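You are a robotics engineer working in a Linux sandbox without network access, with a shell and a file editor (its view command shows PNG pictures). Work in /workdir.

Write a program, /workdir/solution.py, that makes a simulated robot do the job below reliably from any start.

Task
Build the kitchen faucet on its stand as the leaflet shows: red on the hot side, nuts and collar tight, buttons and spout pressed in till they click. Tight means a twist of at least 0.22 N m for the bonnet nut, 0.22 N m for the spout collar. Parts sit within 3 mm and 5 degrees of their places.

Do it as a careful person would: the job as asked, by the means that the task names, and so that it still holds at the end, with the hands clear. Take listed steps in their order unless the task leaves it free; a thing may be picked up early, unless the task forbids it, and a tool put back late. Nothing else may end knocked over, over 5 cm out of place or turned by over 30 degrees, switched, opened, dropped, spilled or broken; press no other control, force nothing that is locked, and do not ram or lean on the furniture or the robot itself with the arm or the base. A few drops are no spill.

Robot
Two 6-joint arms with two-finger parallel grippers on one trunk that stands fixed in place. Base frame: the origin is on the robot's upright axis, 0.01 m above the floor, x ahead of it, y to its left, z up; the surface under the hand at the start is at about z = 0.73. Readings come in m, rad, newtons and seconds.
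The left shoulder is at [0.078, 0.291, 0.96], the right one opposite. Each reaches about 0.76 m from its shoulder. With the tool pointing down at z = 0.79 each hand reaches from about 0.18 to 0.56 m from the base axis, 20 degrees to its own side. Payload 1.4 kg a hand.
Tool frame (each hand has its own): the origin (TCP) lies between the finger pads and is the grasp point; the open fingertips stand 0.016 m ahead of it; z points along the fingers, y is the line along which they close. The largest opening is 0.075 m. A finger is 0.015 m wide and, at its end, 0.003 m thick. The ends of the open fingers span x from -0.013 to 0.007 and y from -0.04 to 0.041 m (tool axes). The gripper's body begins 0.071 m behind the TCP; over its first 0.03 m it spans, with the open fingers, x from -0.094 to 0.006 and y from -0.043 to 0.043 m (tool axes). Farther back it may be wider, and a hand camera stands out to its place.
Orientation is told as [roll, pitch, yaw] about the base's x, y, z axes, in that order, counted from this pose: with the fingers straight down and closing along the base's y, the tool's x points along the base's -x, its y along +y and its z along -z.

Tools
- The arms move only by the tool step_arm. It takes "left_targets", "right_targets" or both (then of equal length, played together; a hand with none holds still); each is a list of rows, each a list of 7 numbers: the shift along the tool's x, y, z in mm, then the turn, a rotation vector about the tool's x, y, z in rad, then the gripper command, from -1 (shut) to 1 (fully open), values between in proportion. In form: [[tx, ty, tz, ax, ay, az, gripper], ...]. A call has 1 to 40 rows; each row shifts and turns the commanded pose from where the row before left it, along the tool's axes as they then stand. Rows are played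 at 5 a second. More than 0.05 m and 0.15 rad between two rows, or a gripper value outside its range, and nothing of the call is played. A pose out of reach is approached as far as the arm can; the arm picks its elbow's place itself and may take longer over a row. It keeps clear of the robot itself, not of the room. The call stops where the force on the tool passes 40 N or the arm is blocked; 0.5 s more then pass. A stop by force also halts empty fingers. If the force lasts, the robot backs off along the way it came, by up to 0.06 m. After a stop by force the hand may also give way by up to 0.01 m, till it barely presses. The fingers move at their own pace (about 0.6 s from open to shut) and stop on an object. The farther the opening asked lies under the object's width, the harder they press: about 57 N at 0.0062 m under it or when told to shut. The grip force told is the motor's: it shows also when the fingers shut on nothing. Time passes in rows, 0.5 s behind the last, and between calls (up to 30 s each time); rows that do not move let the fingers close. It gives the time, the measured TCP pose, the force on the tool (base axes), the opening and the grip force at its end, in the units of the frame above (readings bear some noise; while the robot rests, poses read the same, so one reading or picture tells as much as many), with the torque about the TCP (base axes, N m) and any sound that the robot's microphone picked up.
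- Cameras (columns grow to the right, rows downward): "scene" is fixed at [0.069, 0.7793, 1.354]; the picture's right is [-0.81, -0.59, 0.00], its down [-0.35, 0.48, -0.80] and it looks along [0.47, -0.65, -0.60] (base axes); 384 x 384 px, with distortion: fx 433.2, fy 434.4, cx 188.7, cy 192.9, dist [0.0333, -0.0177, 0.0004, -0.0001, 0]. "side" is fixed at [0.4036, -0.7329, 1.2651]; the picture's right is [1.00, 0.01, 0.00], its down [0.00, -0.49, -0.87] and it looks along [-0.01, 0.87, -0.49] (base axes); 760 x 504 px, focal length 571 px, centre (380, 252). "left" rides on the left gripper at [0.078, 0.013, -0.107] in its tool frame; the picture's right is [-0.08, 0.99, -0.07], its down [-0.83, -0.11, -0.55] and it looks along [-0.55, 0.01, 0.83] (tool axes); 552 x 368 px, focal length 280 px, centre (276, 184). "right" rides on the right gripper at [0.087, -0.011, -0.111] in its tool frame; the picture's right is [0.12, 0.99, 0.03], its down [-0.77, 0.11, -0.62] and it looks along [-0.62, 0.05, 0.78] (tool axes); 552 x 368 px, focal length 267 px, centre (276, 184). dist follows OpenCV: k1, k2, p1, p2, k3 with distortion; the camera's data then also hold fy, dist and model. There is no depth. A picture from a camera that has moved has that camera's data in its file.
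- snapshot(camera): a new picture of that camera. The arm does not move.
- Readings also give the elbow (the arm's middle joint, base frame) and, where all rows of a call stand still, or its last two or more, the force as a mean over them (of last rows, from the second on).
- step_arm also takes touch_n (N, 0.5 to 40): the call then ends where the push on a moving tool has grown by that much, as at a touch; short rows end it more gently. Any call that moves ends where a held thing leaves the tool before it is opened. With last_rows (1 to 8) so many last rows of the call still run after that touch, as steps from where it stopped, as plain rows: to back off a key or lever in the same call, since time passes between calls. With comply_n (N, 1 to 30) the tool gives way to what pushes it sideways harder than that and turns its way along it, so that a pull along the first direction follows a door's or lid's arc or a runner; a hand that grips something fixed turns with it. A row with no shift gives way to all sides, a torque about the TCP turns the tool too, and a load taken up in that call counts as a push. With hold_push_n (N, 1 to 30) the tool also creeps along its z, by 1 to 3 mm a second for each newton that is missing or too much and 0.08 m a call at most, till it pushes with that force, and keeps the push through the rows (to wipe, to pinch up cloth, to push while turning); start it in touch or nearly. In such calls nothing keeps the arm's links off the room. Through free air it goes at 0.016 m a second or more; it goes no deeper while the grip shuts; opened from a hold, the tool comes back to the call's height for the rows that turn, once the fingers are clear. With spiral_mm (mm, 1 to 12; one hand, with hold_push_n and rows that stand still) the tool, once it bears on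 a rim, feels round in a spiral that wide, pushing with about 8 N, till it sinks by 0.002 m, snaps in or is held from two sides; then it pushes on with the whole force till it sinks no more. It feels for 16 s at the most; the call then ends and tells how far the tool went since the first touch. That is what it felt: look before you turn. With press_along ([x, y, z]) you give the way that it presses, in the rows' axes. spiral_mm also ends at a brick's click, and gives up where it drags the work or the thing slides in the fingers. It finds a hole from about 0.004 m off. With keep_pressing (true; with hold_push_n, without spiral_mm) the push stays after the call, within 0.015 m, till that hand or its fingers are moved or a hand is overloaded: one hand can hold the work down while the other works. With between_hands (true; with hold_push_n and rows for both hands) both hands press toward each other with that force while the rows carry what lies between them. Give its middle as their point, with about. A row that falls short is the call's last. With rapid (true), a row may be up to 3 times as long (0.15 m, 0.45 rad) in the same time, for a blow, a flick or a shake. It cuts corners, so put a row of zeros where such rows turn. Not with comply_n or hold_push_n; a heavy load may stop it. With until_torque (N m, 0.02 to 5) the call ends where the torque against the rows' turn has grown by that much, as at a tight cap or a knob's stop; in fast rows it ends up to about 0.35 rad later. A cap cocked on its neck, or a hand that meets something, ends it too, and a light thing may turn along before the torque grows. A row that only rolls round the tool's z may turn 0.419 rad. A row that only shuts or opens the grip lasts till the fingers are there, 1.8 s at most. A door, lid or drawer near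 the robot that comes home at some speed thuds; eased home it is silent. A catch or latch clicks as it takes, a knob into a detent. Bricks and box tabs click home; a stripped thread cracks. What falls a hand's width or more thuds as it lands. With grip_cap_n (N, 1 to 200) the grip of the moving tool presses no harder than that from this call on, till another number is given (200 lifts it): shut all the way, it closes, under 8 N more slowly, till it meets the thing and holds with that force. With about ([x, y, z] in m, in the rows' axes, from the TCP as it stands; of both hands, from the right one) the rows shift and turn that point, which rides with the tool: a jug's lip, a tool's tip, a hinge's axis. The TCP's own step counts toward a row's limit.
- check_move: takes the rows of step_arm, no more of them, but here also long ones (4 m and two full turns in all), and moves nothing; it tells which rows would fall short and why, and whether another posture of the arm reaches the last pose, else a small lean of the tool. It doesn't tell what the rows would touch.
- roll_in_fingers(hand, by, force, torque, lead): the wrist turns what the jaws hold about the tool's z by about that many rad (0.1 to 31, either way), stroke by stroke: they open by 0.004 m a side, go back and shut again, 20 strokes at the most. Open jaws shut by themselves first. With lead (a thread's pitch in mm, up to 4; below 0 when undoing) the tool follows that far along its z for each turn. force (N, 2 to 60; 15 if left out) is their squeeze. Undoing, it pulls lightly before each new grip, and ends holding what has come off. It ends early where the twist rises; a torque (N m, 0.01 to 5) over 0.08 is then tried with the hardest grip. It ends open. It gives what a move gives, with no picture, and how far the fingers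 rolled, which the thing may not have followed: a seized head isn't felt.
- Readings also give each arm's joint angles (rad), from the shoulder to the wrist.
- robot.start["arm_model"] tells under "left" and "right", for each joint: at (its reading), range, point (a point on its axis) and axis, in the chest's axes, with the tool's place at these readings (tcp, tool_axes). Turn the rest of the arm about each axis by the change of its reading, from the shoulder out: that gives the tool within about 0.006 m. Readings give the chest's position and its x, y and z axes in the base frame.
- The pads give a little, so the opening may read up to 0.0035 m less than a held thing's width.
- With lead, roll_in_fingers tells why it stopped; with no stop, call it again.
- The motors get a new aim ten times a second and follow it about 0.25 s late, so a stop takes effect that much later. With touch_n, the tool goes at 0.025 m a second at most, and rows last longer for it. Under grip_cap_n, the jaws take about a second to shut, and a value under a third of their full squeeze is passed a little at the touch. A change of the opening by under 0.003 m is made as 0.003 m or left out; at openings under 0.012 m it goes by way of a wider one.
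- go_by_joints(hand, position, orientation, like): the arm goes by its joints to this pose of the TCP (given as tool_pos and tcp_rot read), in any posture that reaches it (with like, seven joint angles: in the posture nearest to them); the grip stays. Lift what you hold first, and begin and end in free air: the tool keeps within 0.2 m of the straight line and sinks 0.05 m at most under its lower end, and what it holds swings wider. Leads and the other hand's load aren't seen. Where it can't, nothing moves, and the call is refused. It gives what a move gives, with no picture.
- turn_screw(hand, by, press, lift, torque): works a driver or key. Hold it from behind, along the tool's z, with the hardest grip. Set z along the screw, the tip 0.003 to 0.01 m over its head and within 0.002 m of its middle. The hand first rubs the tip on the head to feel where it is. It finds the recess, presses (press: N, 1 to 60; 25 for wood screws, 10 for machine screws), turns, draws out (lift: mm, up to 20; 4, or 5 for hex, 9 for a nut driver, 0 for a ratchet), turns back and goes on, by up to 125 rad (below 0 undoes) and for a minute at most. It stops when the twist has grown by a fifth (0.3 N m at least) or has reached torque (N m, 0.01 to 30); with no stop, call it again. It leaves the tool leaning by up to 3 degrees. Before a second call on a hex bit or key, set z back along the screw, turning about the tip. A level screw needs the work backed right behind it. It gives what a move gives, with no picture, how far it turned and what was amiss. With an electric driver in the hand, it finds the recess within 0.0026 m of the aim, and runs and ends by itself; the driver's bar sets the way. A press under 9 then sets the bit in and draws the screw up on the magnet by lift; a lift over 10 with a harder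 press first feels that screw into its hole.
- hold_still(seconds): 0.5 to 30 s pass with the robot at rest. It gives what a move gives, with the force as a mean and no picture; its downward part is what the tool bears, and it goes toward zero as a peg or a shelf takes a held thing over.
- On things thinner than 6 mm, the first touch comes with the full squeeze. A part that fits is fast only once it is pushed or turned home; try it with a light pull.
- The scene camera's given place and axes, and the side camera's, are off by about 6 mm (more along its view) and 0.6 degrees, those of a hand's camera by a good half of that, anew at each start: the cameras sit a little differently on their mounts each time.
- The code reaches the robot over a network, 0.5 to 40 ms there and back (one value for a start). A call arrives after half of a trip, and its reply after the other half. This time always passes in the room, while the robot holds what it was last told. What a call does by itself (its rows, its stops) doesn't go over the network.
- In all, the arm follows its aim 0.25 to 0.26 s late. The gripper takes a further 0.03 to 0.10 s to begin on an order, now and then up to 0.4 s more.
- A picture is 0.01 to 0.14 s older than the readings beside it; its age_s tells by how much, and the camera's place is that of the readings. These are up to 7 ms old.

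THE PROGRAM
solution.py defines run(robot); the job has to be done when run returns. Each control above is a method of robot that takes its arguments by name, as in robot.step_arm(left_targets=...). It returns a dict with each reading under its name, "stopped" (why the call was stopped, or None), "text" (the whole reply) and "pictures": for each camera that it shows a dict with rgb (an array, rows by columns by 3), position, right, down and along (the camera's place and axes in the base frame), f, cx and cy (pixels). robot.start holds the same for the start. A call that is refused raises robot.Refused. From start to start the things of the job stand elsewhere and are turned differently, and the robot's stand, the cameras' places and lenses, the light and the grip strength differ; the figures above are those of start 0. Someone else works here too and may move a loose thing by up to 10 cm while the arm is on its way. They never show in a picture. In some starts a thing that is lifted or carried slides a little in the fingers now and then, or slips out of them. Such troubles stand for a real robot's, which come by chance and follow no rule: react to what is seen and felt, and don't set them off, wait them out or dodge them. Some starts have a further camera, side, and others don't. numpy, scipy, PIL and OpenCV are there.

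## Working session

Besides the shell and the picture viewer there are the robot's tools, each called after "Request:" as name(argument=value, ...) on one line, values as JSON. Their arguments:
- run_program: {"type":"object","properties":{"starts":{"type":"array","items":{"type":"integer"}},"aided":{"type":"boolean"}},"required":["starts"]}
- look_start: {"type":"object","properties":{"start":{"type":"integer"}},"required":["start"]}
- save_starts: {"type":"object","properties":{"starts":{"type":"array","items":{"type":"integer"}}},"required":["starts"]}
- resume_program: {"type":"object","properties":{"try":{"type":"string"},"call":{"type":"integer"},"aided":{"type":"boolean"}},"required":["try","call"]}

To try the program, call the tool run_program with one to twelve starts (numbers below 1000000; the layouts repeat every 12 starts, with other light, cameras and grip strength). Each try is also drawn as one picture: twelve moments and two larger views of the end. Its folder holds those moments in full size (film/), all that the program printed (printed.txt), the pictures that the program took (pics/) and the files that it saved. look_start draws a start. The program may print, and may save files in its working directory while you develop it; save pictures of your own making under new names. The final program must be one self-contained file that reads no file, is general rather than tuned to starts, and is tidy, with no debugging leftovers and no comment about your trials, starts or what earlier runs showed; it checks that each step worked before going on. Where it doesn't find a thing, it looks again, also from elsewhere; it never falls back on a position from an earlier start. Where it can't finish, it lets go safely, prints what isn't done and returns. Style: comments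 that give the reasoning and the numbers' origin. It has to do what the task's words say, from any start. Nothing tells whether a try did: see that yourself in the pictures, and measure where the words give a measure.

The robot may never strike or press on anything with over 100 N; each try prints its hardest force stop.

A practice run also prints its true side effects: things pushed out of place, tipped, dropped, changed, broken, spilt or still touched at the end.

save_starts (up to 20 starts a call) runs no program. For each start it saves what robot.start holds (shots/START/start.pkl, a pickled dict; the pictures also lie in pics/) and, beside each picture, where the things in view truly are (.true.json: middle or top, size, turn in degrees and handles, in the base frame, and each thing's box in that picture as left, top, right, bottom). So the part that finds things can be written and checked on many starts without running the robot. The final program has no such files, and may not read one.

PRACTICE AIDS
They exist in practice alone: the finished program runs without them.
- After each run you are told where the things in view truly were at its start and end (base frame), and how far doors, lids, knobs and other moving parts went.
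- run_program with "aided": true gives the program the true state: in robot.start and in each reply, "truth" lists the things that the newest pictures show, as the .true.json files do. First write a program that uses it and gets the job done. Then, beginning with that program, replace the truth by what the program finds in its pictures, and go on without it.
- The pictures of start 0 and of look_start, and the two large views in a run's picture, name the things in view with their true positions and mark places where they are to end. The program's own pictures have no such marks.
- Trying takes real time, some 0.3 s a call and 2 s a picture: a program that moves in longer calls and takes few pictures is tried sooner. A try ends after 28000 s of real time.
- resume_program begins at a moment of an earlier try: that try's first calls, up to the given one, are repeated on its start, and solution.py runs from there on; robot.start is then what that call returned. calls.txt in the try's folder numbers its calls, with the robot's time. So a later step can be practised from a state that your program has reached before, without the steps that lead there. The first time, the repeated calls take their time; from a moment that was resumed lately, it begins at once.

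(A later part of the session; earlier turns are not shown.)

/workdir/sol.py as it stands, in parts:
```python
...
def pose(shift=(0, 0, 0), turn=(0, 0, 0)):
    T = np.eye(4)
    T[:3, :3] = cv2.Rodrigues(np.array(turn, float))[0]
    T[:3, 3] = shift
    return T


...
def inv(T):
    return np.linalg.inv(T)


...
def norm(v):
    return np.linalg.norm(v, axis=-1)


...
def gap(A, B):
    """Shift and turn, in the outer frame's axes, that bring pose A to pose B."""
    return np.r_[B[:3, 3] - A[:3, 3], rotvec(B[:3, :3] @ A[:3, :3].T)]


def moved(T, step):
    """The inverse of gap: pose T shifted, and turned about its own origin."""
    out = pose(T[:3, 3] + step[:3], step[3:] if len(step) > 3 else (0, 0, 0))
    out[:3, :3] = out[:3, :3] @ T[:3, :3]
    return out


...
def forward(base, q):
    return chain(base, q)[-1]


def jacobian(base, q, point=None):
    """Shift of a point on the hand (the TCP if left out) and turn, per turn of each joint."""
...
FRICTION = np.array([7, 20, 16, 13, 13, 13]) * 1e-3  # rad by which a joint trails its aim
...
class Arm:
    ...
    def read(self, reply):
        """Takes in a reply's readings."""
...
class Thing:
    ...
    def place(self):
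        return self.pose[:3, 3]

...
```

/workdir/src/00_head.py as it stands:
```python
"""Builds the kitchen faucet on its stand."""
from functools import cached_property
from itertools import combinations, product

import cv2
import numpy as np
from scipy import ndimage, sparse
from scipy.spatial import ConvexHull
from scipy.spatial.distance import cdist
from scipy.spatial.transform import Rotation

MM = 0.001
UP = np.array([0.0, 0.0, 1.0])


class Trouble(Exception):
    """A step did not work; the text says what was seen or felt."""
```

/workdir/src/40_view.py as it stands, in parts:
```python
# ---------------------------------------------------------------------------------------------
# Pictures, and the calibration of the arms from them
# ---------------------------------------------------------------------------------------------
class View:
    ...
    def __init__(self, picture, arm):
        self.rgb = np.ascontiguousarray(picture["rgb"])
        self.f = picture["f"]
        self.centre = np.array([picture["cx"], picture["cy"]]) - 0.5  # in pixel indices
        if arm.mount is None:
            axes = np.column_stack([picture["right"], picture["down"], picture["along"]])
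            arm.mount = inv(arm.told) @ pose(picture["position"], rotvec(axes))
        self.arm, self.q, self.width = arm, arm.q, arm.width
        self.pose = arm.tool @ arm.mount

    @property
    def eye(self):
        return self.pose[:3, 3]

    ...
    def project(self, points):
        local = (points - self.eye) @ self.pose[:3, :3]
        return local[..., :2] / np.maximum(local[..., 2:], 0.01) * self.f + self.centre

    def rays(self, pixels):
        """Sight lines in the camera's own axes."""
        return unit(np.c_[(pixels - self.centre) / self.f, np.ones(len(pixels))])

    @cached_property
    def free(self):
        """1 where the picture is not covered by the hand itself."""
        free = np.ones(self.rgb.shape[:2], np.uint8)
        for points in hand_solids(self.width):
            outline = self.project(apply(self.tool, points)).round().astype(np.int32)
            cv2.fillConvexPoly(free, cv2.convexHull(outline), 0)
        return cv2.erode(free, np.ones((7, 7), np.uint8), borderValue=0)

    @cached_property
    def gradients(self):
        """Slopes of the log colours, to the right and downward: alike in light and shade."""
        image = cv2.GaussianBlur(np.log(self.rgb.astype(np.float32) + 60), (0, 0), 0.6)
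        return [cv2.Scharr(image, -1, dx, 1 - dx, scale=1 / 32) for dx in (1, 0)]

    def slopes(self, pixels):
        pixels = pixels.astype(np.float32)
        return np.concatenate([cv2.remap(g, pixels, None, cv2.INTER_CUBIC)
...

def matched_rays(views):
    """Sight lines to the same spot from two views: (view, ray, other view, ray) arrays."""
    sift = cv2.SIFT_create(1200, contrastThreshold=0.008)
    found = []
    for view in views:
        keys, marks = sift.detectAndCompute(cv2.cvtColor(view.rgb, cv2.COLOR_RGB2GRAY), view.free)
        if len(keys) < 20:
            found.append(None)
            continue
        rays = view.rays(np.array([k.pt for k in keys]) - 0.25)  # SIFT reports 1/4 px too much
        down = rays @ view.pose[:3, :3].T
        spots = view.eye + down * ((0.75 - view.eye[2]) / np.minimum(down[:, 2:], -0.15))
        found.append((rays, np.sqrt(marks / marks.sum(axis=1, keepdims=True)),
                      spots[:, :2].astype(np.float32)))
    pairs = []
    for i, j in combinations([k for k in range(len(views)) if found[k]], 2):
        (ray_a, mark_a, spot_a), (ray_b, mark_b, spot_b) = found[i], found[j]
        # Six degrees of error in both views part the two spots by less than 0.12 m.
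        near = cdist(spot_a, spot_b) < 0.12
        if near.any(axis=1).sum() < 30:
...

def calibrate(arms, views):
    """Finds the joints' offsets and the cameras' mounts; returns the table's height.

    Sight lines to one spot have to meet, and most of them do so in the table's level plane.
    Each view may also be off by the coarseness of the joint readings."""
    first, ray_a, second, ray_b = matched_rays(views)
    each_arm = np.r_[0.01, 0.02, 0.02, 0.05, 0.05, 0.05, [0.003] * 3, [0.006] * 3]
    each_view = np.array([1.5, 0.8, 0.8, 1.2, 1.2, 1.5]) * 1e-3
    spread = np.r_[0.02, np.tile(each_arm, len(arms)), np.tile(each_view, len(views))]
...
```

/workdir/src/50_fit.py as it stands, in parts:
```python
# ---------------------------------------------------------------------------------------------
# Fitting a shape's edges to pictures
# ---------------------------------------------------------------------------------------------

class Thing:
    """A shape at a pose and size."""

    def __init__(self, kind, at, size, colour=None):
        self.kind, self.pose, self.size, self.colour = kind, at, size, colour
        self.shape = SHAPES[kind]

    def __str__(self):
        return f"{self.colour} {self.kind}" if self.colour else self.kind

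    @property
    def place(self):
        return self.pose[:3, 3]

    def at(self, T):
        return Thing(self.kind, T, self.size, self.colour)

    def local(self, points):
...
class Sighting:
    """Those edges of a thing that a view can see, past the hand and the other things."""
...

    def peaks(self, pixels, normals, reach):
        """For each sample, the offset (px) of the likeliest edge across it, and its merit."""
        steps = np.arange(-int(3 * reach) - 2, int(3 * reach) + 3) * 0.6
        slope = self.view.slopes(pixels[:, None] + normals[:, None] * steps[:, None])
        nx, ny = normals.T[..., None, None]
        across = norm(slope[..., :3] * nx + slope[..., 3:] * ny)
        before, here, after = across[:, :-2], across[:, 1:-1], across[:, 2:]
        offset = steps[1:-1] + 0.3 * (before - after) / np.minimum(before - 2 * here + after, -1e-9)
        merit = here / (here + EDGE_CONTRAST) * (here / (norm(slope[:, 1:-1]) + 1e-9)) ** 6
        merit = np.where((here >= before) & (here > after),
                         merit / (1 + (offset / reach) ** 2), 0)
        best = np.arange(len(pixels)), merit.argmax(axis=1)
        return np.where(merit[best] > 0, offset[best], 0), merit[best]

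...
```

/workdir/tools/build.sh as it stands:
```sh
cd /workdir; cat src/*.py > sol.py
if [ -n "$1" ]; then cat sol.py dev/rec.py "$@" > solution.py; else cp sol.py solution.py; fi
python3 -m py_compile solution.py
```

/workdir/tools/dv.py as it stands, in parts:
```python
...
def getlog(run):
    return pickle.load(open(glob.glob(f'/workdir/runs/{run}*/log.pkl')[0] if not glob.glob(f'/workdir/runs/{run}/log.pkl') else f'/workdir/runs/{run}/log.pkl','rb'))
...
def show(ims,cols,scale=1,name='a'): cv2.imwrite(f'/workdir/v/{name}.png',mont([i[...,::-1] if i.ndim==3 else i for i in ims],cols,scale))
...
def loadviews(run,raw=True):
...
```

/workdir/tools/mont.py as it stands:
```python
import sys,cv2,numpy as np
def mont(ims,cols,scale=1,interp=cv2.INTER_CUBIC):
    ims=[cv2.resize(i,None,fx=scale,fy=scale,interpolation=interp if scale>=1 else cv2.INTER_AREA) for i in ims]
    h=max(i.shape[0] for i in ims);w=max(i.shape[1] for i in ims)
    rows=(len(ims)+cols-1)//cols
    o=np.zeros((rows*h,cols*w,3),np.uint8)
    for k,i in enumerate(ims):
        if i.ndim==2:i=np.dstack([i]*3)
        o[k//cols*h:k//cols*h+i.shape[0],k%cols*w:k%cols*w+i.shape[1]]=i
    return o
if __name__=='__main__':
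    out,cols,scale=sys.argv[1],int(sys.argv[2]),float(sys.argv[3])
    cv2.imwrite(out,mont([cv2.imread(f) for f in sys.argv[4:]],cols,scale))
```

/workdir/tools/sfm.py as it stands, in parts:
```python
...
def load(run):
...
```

```bash
cd /workdir; head -32 runs/008_start3/dbg.txt | cut -c1-110 | tail -12; cat > /tmp/a.py <<'E'
from dv import *
D=[[x for n,kw,r,x in getlog(f'008_start{s}') if 'ch' in x] for s in range(12)]
for n in(1,3):
  ch=np.array([[x['ch'] for x in d if x['n']==n] for d in D])*1000;got=np.array([[x['got'] for x in d if x['n']==n] for d in D])*1000
  for j in range(6):
    c,g=ch[...,j].ravel(),got[...,j].ravel()
    print(n,j,' '.join(f"{np.mean((g-c)[k]):+5.1f}±{np.std((g-c)[k]):.1f}" for lo in range(-12,12,4) for k in [(c>=lo)&(c<lo+4)]), 'per start',((got-ch)*np.sign(ch))[...,j].mean(1).round(0))
E
./py /tmp/a.py
```

```text
[40 63s] 3 0.2123192872301517 [ 0.8917 -3.5183 -0.7976  4.7148 -4.529   0.1524]
[42 67s] 4 0.16748875741264635 [-0.9444  4.0419 -3.1565  2.6768 10.8568  2.8999]
[44 69s] 5 0.208088022164709 [ 4.5635 -7.616   7.5716 -7.7353 -3.7232 -0.2669]
[46 71s] 6 0.10402092506787369 [ 7.6652 -0.5875 -1.5598  9.3206 -6.3428 -4.1956]
[48 74s] 7 0.3858472356212048 [ 5.0337 -7.394   8.8565 -2.397   2.5268 -8.1981]
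[50 77s] 8 0.42838062677780553 [ 1.1219 -0.6598 -3.1577 -0.306   8.597  -4.944 ]
[52 80s] 9 0.2123192872301517 [ 2.4211 -5.6443  4.5024  1.3548 -4.529  -3.3276]
[54 83s] 10 0.16748875741264657 [-0.9444 -1.2687 -3.1565  4.9466  3.9386 -2.9001]
[56 85s] 11 0.20808802216470912 [  4.5635  10.4423 -34.8284  13.5828  -1.415   -6.0669]
[58 88s] 12 0.10402092506787378 [  3.1528  12.1659 -12.1598   7.0806  -4.0364   0.4444]
[60 91s] 13 0.3858472356212048 [  1.975   -7.3882 -10.2235   1.1056   2.5259  -0.0781]
[62 93s] 14 0.4283806267778054 [ -1.9368   3.5966 -13.7577   1.9728   8.5953   5.496 ]
1 0  +4.6±1.9  +nan±nan  +1.4±1.4  +0.2±1.7  -0.6±1.8  -0.8±2.4 per start [-2. -1. -1. -1. -1. -2. -1. -2. -1. -2. -1. -2.]
1 1  +8.7±1.4  +4.7±1.7  +1.5±1.2  -1.1±1.1  -5.8±1.5  -9.3±1.8 per start [-5. -5. -5. -5. -5. -5. -6. -5. -6. -6. -6. -6.]
1 2  +3.9±5.9  +1.1±4.6  -0.6±3.6  -0.9±2.8  -2.0±4.1  -3.1±5.9 per start [-4. -2. -3. -3. -2. -3. -0. -3. -3. -2. -2. -2.]
1 3  +6.3±2.7  +4.2±2.4  +0.2±2.2  +0.5±2.4  -1.9±3.1  -2.6±3.4 per start [-3. -3. -1. -2. -4. -1. -3. -1. -3. -3. -2. -2.]
1 4  +4.9±1.7  +2.2±1.7  +0.4±1.5  -0.8±1.5  -3.1±1.9  -4.3±1.6 per start [-3. -3. -3. -3. -2. -2. -2. -3. -2. -3. -2. -2.]
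1 5  +4.4±2.1  +1.9±2.5  -0.4±1.9  -1.6±1.5  -3.3±1.5  -4.9±2.6 per start [-2. -4. -3. -2. -3. -2. -3. -1. -4. -2. -4. -3.]
3 0  +3.4±1.9  +2.5±2.0  +1.2±1.9  +0.9±2.0  +0.2±2.2  +0.2±2.2 per start [-1. -2. -0. -0. -1. -0. -1. -2. -1. -2. -0. -1.]
3 1  +5.2±3.5  +4.7±2.8  +2.0±1.3  -1.0±1.3  -4.8±2.5  -7.2±3.0 per start [-4. -3. -4. -3. -4. -3. -4. -3. -4. -5. -5. -4.]
3 2  -0.2±6.2  -0.4±5.7  -0.7±3.6  +2.8±4.7  +0.6±4.8  -0.1±7.6 per start [ 1.  1.  2. -2.  3.  0.  3.  0.  2. -0.  1. -1.]
3 3  +2.0±4.1  +1.2±2.9  -0.9±2.2  +3.2±3.7  +1.7±3.3  +1.5±3.9 per start [ 1.  2.  4.  1. -1.  3. -1.  1.  1. -1.  1.  0.]
3 4  +2.2±2.2  +1.5±1.7  -0.6±1.2  +0.2±1.3  -1.0±2.1  -2.1±2.0 per start [-1. -1. -1. -2. -0.  0. -1. -3. -0. -2. -0.  0.]
3 5  -0.4±3.0  -0.4±2.3  -1.5±2.2  +0.0±1.7  -1.6±1.9  -1.9±2.4 per start [ 0. -2. -1.  0. -1. -0. -0.  2. -2.  1. -2. -1.]
numpy/_core/_methods.py:144: RuntimeWarning: invalid value encountered in scalar divide
  ret = ret.dtype.type(ret / rcount)
numpy/_core/_methods.py:180: RuntimeWarning: invalid value encountered in divide
  arrmean = um.true_divide(arrmean, div, out=arrmean,
numpy/_core/_methods.py:214: RuntimeWarning: invalid value encountered in scalar divide
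  ret = ret.dtype.type(ret / rcount)
```

```bash
cd /workdir
python3 - <<'E'
s=open('src/50_fit.py').read()
i=s.index('    def peaks(')
s=s[:i]+'''    def profiles(self, pixels, normals, steps):
        """Across each edge: the slope that way, and how well the picture's edge lines up."""
        slope = self.view.slopes(pixels[:, None] + normals[:, None] * steps[:, None])
        nx, ny = normals.T[..., None, None]
        across = norm(slope[..., :3] * nx + slope[..., 3:] * ny)
        return across, (across / (norm(slope) + 1e-9)) ** 6

    def peaks(self, pixels, normals, reach):
        """For each sample, the offset (px) of the likeliest edge across it, and its merit."""
        steps = np.arange(-int(3 * reach) - 2, int(3 * reach) + 3) * PROFILE_STEP
        across, lined_up = self.profiles(pixels, normals, steps)
        before, here, after = across[:, :-2], across[:, 1:-1], across[:, 2:]
        offset = steps[1:-1] + PROFILE_STEP / 2 * (before - after) \\
            / np.minimum(before - 2 * here + after, -1e-9)
        merit = np.where((here >= before) & (here > after), here / (here + EDGE_CONTRAST)
                         * lined_up[:, 1:-1] / (1 + (offset / reach) ** 2), 0)
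        best = np.arange(len(pixels)), merit.argmax(axis=1)
        return np.where(merit[best] > 0, offset[best], 0), merit[best]

    def merit(self, reach=1.0):
        """Near 0 on bare wood, 0.5 and more where the edges are there."""
        return self.peaks(*self.outline()[1:], reach)[1] if len(self) else np.zeros(0)

    def pulls(self, world, pixels, normals):
        """How far (px) each edge moves with the thing's shift, turn and growth."""
        view, lever = self.view, world - self.thing.place
        depth = (world - view.eye) @ view.pose[:3, 2]
        pull = np.c_[normals * view.f, -(normals * (pixels - view.centre)).sum(axis=1)]
        pull = pull @ view.pose[:3, :3].T / depth[:, None]
        return np.c_[pull, np.cross(lever, pull), (lever * pull).sum(axis=1)]

    def equations(self, reach):
        """Normal equations for the thing's shift, turn and growth."""
        if not len(self):
            return np.zeros((7, 7)), np.zeros(7)
        outline = self.outline()
        offset, merit = self.peaks(*outline[1:], reach)
        J, weight = self.pulls(*outline), (merit / (0.7 * reach)) ** 2
        return J.T @ (J * weight[:, None]), J.T @ (offset * weight)


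EDGE_CONTRAST = 0.02  # slope of log brightness per pixel at which an edge counts half
PROFILE_STEP = 0.6    # px


def spread(sideways, height, lean, yaw):
    """The covariance of a pose that may well be off by so many mm and degrees."""
    return np.diag(np.r_[np.array([sideways, sideways, height]) * MM,
                         np.radians([lean, lean, yaw])] ** 2)


def search(sightings, covariance):
    """The step, from a grid over all likely ones, that lays most edges on slopes."""
    sightings = [(s, s.outline()) for s in sightings if len(s) > 5]
    if not sightings:
        return np.zeros(6)
    root = np.linalg.cholesky(covariance)
    J = np.vstack([s.pulls(*outline)[:, :6] for s, outline in sightings]) @ root
    sizes, ways = np.linalg.svd(J / np.sqrt(len(J)), full_matrices=False)[1:]
    mesh = 0.6  # px by which the edges move from one trial to the next
    while np.prod(2 * np.floor(2.6 * sizes / mesh) + 1) > 4000:
        mesh *= 1.1
    trials = np.array(list(product(*[np.arange(-n, n + 1) * mesh / max(size, 1e-9) for size in sizes
                                     for n in [int(2.6 * size / mesh)]]))) @ ways
    trials = trials[norm(trials) < 3]
    at = (trials @ J.T / PROFILE_STEP).round().astype(int)
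    far = np.abs(at).max() + 2
    across, lined_up = np.concatenate(
        [s.profiles(*outline[1:], np.arange(-far, far + 1) * PROFILE_STEP)
         for s, outline in sightings], axis=1)
    merit = ndimage.gaussian_filter1d(across / (across + 2 * EDGE_CONTRAST) * lined_up, mesh)
    score = merit[np.arange(len(J)), at + far].mean(axis=1) * (1 - 0.012 * norm(trials) ** 2)
    return root @ trials[score.argmax()]


def merit_of(sightings):
    return np.concatenate([s.merit() for s in sightings] + [np.zeros(5)]).mean()


def fit(thing, views, covariance, others=()):
    """Moves a thing onto its edges in the views; returns the merit of the fit."""
    expected, prior = thing.pose, inv(covariance)
    thing.pose = moved(expected, search([Sighting(thing, v, others) for v in views], covariance))
    sightings = [Sighting(thing, view, others) for view in views]
    for reach in (2, 1.5, 1, 1, 0.8):
        H, g = prior.copy(), prior @ gap(thing.pose, expected)
        for sighting in sightings:
            dH, dg = sighting.equations(reach)
            H, g = H + dH[:6, :6], g + dg[:6]
        thing.pose = moved(thing.pose, np.linalg.solve(H, g))
    return merit_of(sightings)


def carried(lever):
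    """Takes a shift and turn at one point to those at a point that far from it."""
    K = np.eye(6)
    K[:3, 3:] = -np.cross(np.eye(3), lever)
    return K


'''
open('src/50_fit.py','w').write(s)
s=open('src/40_view.py').read()
i=s.index('def matched_rays');j=s.index('def calibrate')
open('src/40_view.py','w').write(s[:i].replace("# Pictures, and the calibration of the arms from them","# Pictures").replace('''    @cached_property
    def gradients(self):
        """Slopes of the log colours, to the right and downward: alike in light and shade."""
        image = cv2.GaussianBlur(np.log(self.rgb.astype(np.float32) + 60), (0, 0), 0.6)
        return [cv2.Scharr(image, -1, dx, 1 - dx, scale=1 / 32) for dx in (1, 0)]
''','''    @cached_property
    def tones(self):
        """Log colours, whose differences are alike in light and shade."""
        return cv2.GaussianBlur(np.log(self.rgb.astype(np.float32) + 60), (0, 0), 0.6)

    @cached_property
    def gradients(self):
        return [cv2.Scharr(self.tones, -1, dx, 1 - dx, scale=1 / 32) for dx in (1, 0)]
'''))
open('src/55_calib.py','w').write('''# ---------------------------------------------------------------------------------------------
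# Calibration: the readings are degrees off, the parts' clearances are half a millimetre
# ---------------------------------------------------------------------------------------------

JOINT_DOUBT = np.array([0.02, 0.03, 0.03, 0.05, 0.05, 0.05])      # rad, a start's offsets
READING_DOUBT = np.array([1.5, 1.0, 1.0, 1.3, 1.3, 1.5]) * 1e-3   # rad, one coarse reading
TABLE = 0.735  # the table's height as the task gives it, to within about 0.01 m


def find_mount(arm, views):
    """Finds where the camera sits from the open fingers in its pictures."""
    fingers, seen = Thing("fingers", np.eye(4), 1.0), [copy(view) for view in views]
    for view in seen:
        view.pose, view.free = arm.mount, np.pad(np.ones_like(view.free)[2:-2, 2:-2], 2)
    K = carried(-arm.mount[:3, 3])
    if fit(fingers, seen, K @ spread(3, 4, 0.2, 0.2) @ K.T) < 0.4:
        raise Trouble(f"the {arm.side} camera does not show its fingers")
    arm.mount = inv(fingers.pose) @ arm.mount


'''+s[i:j].replace("0.75 - view","TABLE - view")+'''class Adjustment:
    """Least squares over the joints' offsets, each view's own small error and further unknowns."""

    def __init__(self, arms, views, further=()):
        self.arms, self.views = arms, views
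        self.first = 6 * (len(arms) + len(views))  # index of the first further unknown
        self.doubt = np.r_[np.tile(JOINT_DOUBT, len(arms)), np.tile(READING_DOUBT, len(views)),
                           further]

    def link(self, k):
        """The shift and turn of the k-th view's camera with each unknown."""
        view, link = self.views[k], np.zeros((6, len(self.doubt)))
        for block in (self.arms.index(view.arm), len(self.arms) + k):
            link[:, 6 * block:6 * block + 6] = jacobian(view.arm.base, view.q, view.eye)
        return link

    def step(self, H, g):
        """Solves normal equations and moves the cameras; returns the further unknowns' step."""
        so_far = np.zeros(len(g))
        so_far[:self.first] = np.concatenate([each.offset for each in self.arms + self.views])
        step = np.linalg.solve(H + np.diag(self.doubt ** -2), g - so_far / self.doubt ** 2)
        for each, change in zip(self.arms + self.views, step[:self.first].reshape(-1, 6)):
            each.offset = each.offset + change
        for view in self.views:
            view.place_camera()
        return step[self.first:]


def calibrate(arms, views):
    """Finds the joints' offsets at which sight lines to one and the same spot meet."""
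    first, ray_a, second, ray_b = matched_rays(views)
    adjustment = Adjustment(arms, views)
    at = np.c_[6 * first[:, None] + np.arange(6), 6 * second[:, None] + np.arange(6)]
    for allowed in np.r_[np.geomspace(25, 0.7, 14), [0.7] * 4] / views[0].f:
        poses = np.array([view.pose for view in views])
        a = np.einsum("nij,nj->ni", poses[first, :3, :3], ray_a)
        b = np.einsum("nij,nj->ni", poses[second, :3, :3], ray_b)
        between = poses[second, :3, 3] - poses[first, :3, 3]
        length = norm(np.cross(between, a + b)) / 2
        miss = (between * np.cross(a, b)).sum(axis=1) / length
        weight = 1 / (1 + (miss / (2 * allowed)) ** 2) / (1.5 * allowed)
        slopes = np.c_[-np.cross(a, b), np.cross(a, np.cross(b, between)), np.cross(a, b),
                       np.cross(b, np.cross(between, a))] * (weight / length)[:, None]
        J = sparse.csr_matrix((slopes.ravel(), at.ravel(), np.arange(len(at) + 1) * 12),
                              shape=(len(at), 6 * len(views)))
        link = np.vstack([adjustment.link(k) for k in range(len(views))])
        adjustment.step(link.T @ ((J.T @ J) @ link), -link.T @ (J.T @ (miss * weight)))


''')
s=open('src/40_view.py').read()
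s=s.replace('''        self.arm, self.q, self.width = arm, arm.q, arm.width
        self.pose = arm.tool @ arm.mount
''','''        self.arm, self.readings, self.width = arm, arm.q - arm.offset, arm.width
        self.offset = np.zeros(6)  # the error of these very readings, as far as it is known
        self.place_camera()

    def place_camera(self):
        self.q = self.readings + self.arm.offset + self.offset
        self.pose = forward(self.arm.base, self.q) @ self.arm.mount
''')
open('src/40_view.py','w').write(s)
s=open('src/00_head.py').read().replace("from functools","from copy import copy\nfrom functools");open('src/00_head.py','w').write(s)
E
cat > src/60_find.py <<'E'
# ---------------------------------------------------------------------------------------------
# Finding the things on the table
# ---------------------------------------------------------------------------------------------

class Plan:
    """The table seen from above: views projected onto a level plane and averaged, which
    leaves sharp only what lies at that plane's height."""

    def __init__(self, views, low, high, cell):
        self.views, self.low, self.cell = views, np.array(low), cell
        self.shape = tuple(np.ceil((np.array(high) - low) / cell).astype(int))

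    def spot(self, index):
        return self.low + np.array(index) * self.cell

    def mean(self, height, feature):
        """Near and steep views count most."""
        total, weights = None, np.zeros(self.shape + (1,), np.float32)
        for view in self.views:
            ahead = view.eye[:2] + 0.3 * view.pose[:2, 2] - self.low
            a, b = (np.clip((ahead + s) / self.cell, 0, self.shape).astype(int) for s in (-0.33, 0.33))
            if (b - a).min() < 8:
                continue
            K = np.array([[view.f, 0, view.centre[0]], [0, view.f, view.centre[1]], [0, 0, 1]])
            M = K @ view.pose[:3, :3].T @ np.c_[[0, self.cell, 0], [self.cell, 0, 0],
                                               np.r_[self.spot(a), height] - view.eye]
            flat = cv2.warpPerspective(view.weighted, M, (b - a)[::-1].tolist(),
                                       flags=cv2.INTER_LINEAR | cv2.WARP_INVERSE_MAP)
            found = feature(np.ascontiguousarray(flat[..., :3])) * flat[..., 3:]
            if total is None:
                total = np.zeros(self.shape + found.shape[2:], np.float32)
            total[a[0]:b[0], a[1]:b[1]] += found
            weights[a[0]:b[0], a[1]:b[1]] += flat[..., 3:]
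        return total / (weights + 0.05), weights[..., 0]

    def edges(self, height):
        """Edges as vectors at twice their angle, so that light-dark and dark-light add up."""
        def doubled(tones):
            gx, gy = (cv2.Scharr(tones, -1, d, 1 - d, scale=1 / 32) for d in (0, 1))
            v = cv2.merge([cv2.transform(c, np.ones((1, 3))) for c in (gx * gx - gy * gy, 2 * gx * gy)])
            size = np.sqrt(cv2.magnitude(*cv2.split(v)))[..., None]
            return v / (size * (size + 2 * EDGE_CONTRAST) + 1e-9)
        return self.mean(height, doubled)[0]

    def rings(self, edges, radius):
        """How well a circle about each cell lies on edges; straight grain averages out."""
        n = int(radius / self.cell) + 3
        x, y = np.mgrid[-n:n + 1, -n:n + 1]
        ring = np.exp(-(np.hypot(x, y) - radius / self.cell) ** 2)
        return sum(cv2.filter2D(edges[..., k], -1, ring * wave(2 * np.arctan2(y, x)) / ring.sum())
                   for k, wave in enumerate((np.cos, np.sin)))

    def summits(self, score, count):
        index = np.argwhere((score == ndimage.maximum_filter(score, 15)) & (score > 0.02))
        return self.spot(index[np.argsort(-score[tuple(index.T)])[:count]])


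TABLE_AREA = (-0.1, -1.0), (0.9, 1.0)  # all that the hands can reach, and a little more


def table_height(views):
    """The height at which the views agree best on the wood's grain."""
    def grain(tones):
        grey = tones[..., 1]
        return np.clip(grey - cv2.blur(grey, (7, 7)), -0.01, 0.01)[..., None]

    plan, heights = Plan(views, *TABLE_AREA, 2 * MM), TABLE + np.arange(-24, 25, 3) * MM
    sharp = []
    for height in heights:
        mean, weights = plan.mean(height, grain)
        sharp.append(np.average(mean[..., 0] ** 2, weights=weights ** 2))
    top = np.maximum(np.array(sharp) - np.sort(sharp)[-4], 0)
    return np.average(heights, weights=top)


E
python3 - <<'E'
s=open('/workdir/src/40_view.py').read()
s=s.replace('''    @cached_property
    def gradients(self):''','''    @cached_property
    def weighted(self):
        """The tones with a fourth channel: how finely each pixel shows the table."""
        rows, columns = np.indices(self.free.shape)
        steep = -self.rays(np.c_[columns.ravel(), rows.ravel()]) @ self.pose[2, :3]
        weight = np.maximum(steep - 0.3, 0).reshape(rows.shape) ** 2 * self.free
        return np.dstack([self.tones, weight.astype(np.float32)])

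    @cached_property
    def gradients(self):''')
open('/workdir/src/40_view.py','w').write(s)
E
tools/build.sh; cat > /tmp/a.py <<'E'
from dv import *
import time
for s in map(int,sys.argv[1:]):
    L,arms,V=loadviews(f'008_start{s}');t0=time.time()
    for a in arms:
        m=a.mount;find_mount(a,[v for v in V if v.arm is a][:3]);print(gap(m,a.mount)*1000,end=' ')
    for v in V:v.place_camera()
    calibrate(arms,V);t1=time.time()
    z=table_height(V)
    T={}
    for n,kw,r,x in L:
        for t in r.get('truth',[]): T[t['name'],tuple(t['centre'][:2])]=t
    T=list(T.values())
    zt=np.mean([t['foot_top_z'][0] for t in T if 'nut' in t['name'] or 'bell' in t['name']])
    print(f'\n{s} z {z*1000:.1f} {zt*1000:.1f}',arms[0].offset*1000,arms[1].offset*1000,f'{t1-t0:.0f}s {time.time()-t1:.0f}s')
    for v in V:
        for k in('tones','gradients','weighted'): v.__dict__.pop(k,None)
    pickle.dump((arms,V,z,T),open(f'/tmp/s{s}.pkl','wb'))
E
./py /tmp/a.py 0 1 2 3 4 5 > /tmp/o1 2>&1 & ./py /tmp/a.py 6 7 8 9 10 11 >/tmp/o2 2>&1; wait; cat /tmp/o1 /tmp/o2
```

```text
[-0.58  1.42  0.21  3.32  7.3   1.24] [ 1.53 -0.99 -4.37  2.96 -1.35 -3.85] 
0 z 725.8 730.0 [ -2.95   5.41  -8.93 -19.81  28.74 -14.23] [  9.5   14.53 -25.54 -22.7  -22.98 -41.27] 4s 2s
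[-1.03 -2.19  2.78  2.28 -1.    0.92] [ 1.4   3.27 -3.82 -0.25 -6.33  0.38] 
1 z 734.5 734.0 [ 12.47   4.21 -13.    19.54 -14.21  38.22] [ -0.71   6.63 -20.6   -7.32  22.32  32.57] 4s 2s
[-6.35  2.11  6.33 -3.57  4.4   7.31] [ 2.41  2.18 -2.28 -1.63 -1.12 -0.56] 
2 z 737.7 740.0 [  4.85  14.19 -28.63  34.62 -31.02  11.69] [-6.06 12.63 -6.99 26.62 13.2  50.24] 4s 2s
[ 3.68 -1.19 -1.94 -1.01  2.88  2.28] [-0.3  -6.05 -4.35 -5.79  1.82  1.68] 
3 z 740.0 734.0 [ -5.91  -0.49 -24.76  16.35   4.34  -5.29] [ -3.81   0.32 -27.33  44.31 -12.36  -0.94] 4s 2s
[-3.42  0.29  2.37  0.14 -1.91 -1.09] [ 1.93  0.99  2.76 -2.08  6.48 -0.5 ] 
4 z 734.2 732.0 [-12.99   4.95 -14.27  -2.79  -7.42  10.26] [-13.76  10.29 -36.38  43.98 -10.15  69.76] 5s 2s
[ 4.25 -0.42 -8.57  0.83  2.57 -0.6 ] [-1.46 -1.37  2.67 -1.31  3.8   0.65] 
5 z 723.1 730.0 [ -1.27  12.77 -15.56  -7.22  24.5  -32.59] [-2.96 13.24 -6.09  2.06  7.28 38.2 ] 5s 2s
[-3.47 -0.25 -0.   -0.65 -0.4   3.92] [ 0.1  -1.86  0.56 -5.21  2.42 -2.9 ] 
6 z 727.0 733.0 [-23.69   8.44  -4.42  -6.02   3.67 -78.27] [-29.44  18.15 -12.39  84.39  -9.99 -11.49] 5s 2s
[-4.93  0.64  3.49  2.36 -1.66  0.76] [ 0.01 -0.68 -0.28 -1.86 -2.63 -5.59] 
7 z 732.4 730.0 [-13.64   6.76 -21.7   44.     7.93 -18.41] [ -9.12   8.54 -22.08  66.4   -2.43 -24.6 ] 5s 2s
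[-2.34 -1.43 -1.34 -2.04  0.72 -4.18] [-0.67  0.75 -0.71  7.92 -2.55 -3.27] 
8 z 741.6 744.0 [ -5.59   9.08 -11.35  37.61  18.81  20.29] [ 14.43  -1.46  -6.69  22.73 -46.87 -32.81] 5s 2s
[0.62 1.85 2.24 0.89 1.17 1.76] [-0.11 -0.44  1.01 -3.02 -0.44  1.81] 
9 z 736.4 737.0 [ 17.84   5.51  -6.54  60.58 -37.06  41.72] [ 12.86  14.19 -14.37  60.48 -34.57   5.07] 5s 2s
[ 1.14  1.87 -0.   -0.14  3.02  1.56] [ 0.15 -0.92 -4.08  5.09  8.1  -1.64] 
10 z 731.8 732.0 [  2.85   8.93 -25.96  22.46  -8.89  41.46] [ -3.82   8.55 -20.59  22.42   7.92  33.82] 5s 2s
[-3.18 -0.98  6.83 -4.26  4.17  0.85] [ 0.95  0.71 -3.21  1.35  4.1   0.89] 
11 z 730.4 734.0 [ -8.07  17.08 -23.54  30.26  -8.35  -5.52] [ -5.91  18.02 -18.95  50.73 -33.44  -5.07] 5s 2s
```

```bash
cd /workdir && cat >> tools/dv.py <<'E'
def truethings(T,size=None):
    "truth list -> Things"
    out=[]
    if size is None: size=[t['size'][0]/.2615 for t in T if 'plate' in t['name']][0]
    for t in T:
        k=t['name'].split()[-1];c=np.array(t['centre']);a=np.radians(t['yaw'])
        if k=='leaflet':continue
        c[2]=t['foot_top_z'][0]
        if k in('plate','cartridge','spout'):a+=np.pi/2
        P=pose(c,[0,0,a])
        if k=='lever':P=P@pose([-.0255*size,0,0])
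        if k=='spout':P=P@pose([.0535*size,0,0])
        out.append(Thing(k,P,size,{'hot':'red','cold':'blue'}.get(t['name'].split()[0])));out[-1].tilt=t['tilt']
    return out
E
cat > /tmp/b.py <<'E'
from dv import *
import time
RINGS=dict(nut=[(19.1,18),(7.7,18)],collar=[(17.8,26),(10.2,26),(21.4,18)],bell=[(20.8,33),(8.1,33),(24.2,29)],lever=[(16.9,16),(5.2,16),(19,9)],button=[(10.9,9)],cartridge=[(10,24),(10,9),(7.2,33),(7.2,40)],plate=[(15.35,24)],stand=[(15,70),(10,70)],spout=[(14,29),(10,33),(9.7,40),(9.7,70)])
for s in map(int,sys.argv[1:]):
    arms,V,z,T=pickle.load(open(f'/tmp/s{s}.pkl','rb'));t0=time.time();TT=truethings(T)
    P=Plan(V,*TABLE_AREA,1.25*MM);E={h:P.edges(z+h*MM*.97) for h in {h for r in RINGS.values() for _,h in r}}
    o=[]
    for k,R in RINGS.items():
        sc=np.mean([P.rings(E[h],r*MM*.97) for r,h in R],0);c=P.summits(sc,40);val=sc[tuple(((c-P.low)/P.cell).round().astype(int).T)]
        rk=[int(np.argmin(norm(c-t.place[:2]))) if norm(c-t.place[:2]).min()<.015 else 39 for t in TT if t.kind==k]
        if k=='stand':rk=[0,1,2]
        fp=max(v for i,v in enumerate(val) if i not in rk)
        o.append(f"{k[:4]} "+','.join(f"{r}:{val[r]*100:.0f}" for r in rk)+f"/{fp*100:.0f}")
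    print(s,' | '.join(o),f'{time.time()-t0:.0f}s')
    if s==4:
        m=P.mean(z+.018,lambda t:t)[0];im=np.clip(np.exp(m*(P.mean(z+.018,lambda t:t*0+1)[0]+1e-6)**-1)-60,0,255).astype(np.uint8);e=np.clip(norm(E[18])*400,0,255).astype(np.uint8)
        show([im[::-1,::-1][50:600,150:1300],np.dstack([e]*3)[::-1,::-1][50:600,150:1300]],1)
E
./py /tmp/b.py 0 1 2 3 4 5 > /tmp/o1 2>&1 & ./py /tmp/b.py 6 7 8 9 10 11 >/tmp/o2 2>&1; wait; cat /tmp/o1 /tmp/o2
```

```text
Traceback (most recent call last):
  File "/tmp/b.py", line 5, in <module>
    arms,V,z,T=pickle.load(open(f'/tmp/s{s}.pkl','rb'));t0=time.time();TT=truethings(T)
                                                                          ~~~~~~~~~~^^^
  File "/workdir/tools/dv.py", line 71, in truethings
    out.append(Thing(k,P,size,{'hot':'red','cold':'blue'}.get(t['name'].split()[0])));out[-1].tilt=t['tilt']
               ~~~~~^^^^^^^^^^^^^^^^^^^^^^^^^^^^^^^^^^^^^^^^^^^^^^^^^^^^^^^^^^^^^^^^
  File "/workdir/sol.py", line 533, in __init__
    self.shape = SHAPES[kind]
                 ~~~~~~^^^^^^
KeyError: 'carton'
6 nut 2:37,0:72/39 | coll 1:35/44 | bell 39:10,0:42/36 | leve 39:10,39:10/53 | butt 16:24,0:72/65 | cart 2:25,4:21/55 | plat 1:60/61 | stan 0:70,1:50,2:47/28 | spou 39:10/38 6s
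7 nut 1:71,0:74/36 | coll 0:59/47 | bell 0:52,1:38/31 | leve 1:50,0:53/47 | butt 0:68,1:56/54 | cart 0:33,5:21/32 | plat 0:75/66 | stan 0:71,1:57,2:53/22 | spou 7:21/33 5s
Traceback (most recent call last):
  File "/tmp/b.py", line 5, in <module>
    arms,V,z,T=pickle.load(open(f'/tmp/s{s}.pkl','rb'));t0=time.time();TT=truethings(T)
                                                                          ~~~~~~~~~~^^^
  File "/workdir/tools/dv.py", line 71, in truethings
    out.append(Thing(k,P,size,{'hot':'red','cold':'blue'}.get(t['name'].split()[0])));out[-1].tilt=t['tilt']
               ~~~~~^^^^^^^^^^^^^^^^^^^^^^^^^^^^^^^^^^^^^^^^^^^^^^^^^^^^^^^^^^^^^^^^
  File "/workdir/sol.py", line 533, in __init__
    self.shape = SHAPES[kind]
                 ~~~~~~^^^^^^
KeyError: 'carton'
```

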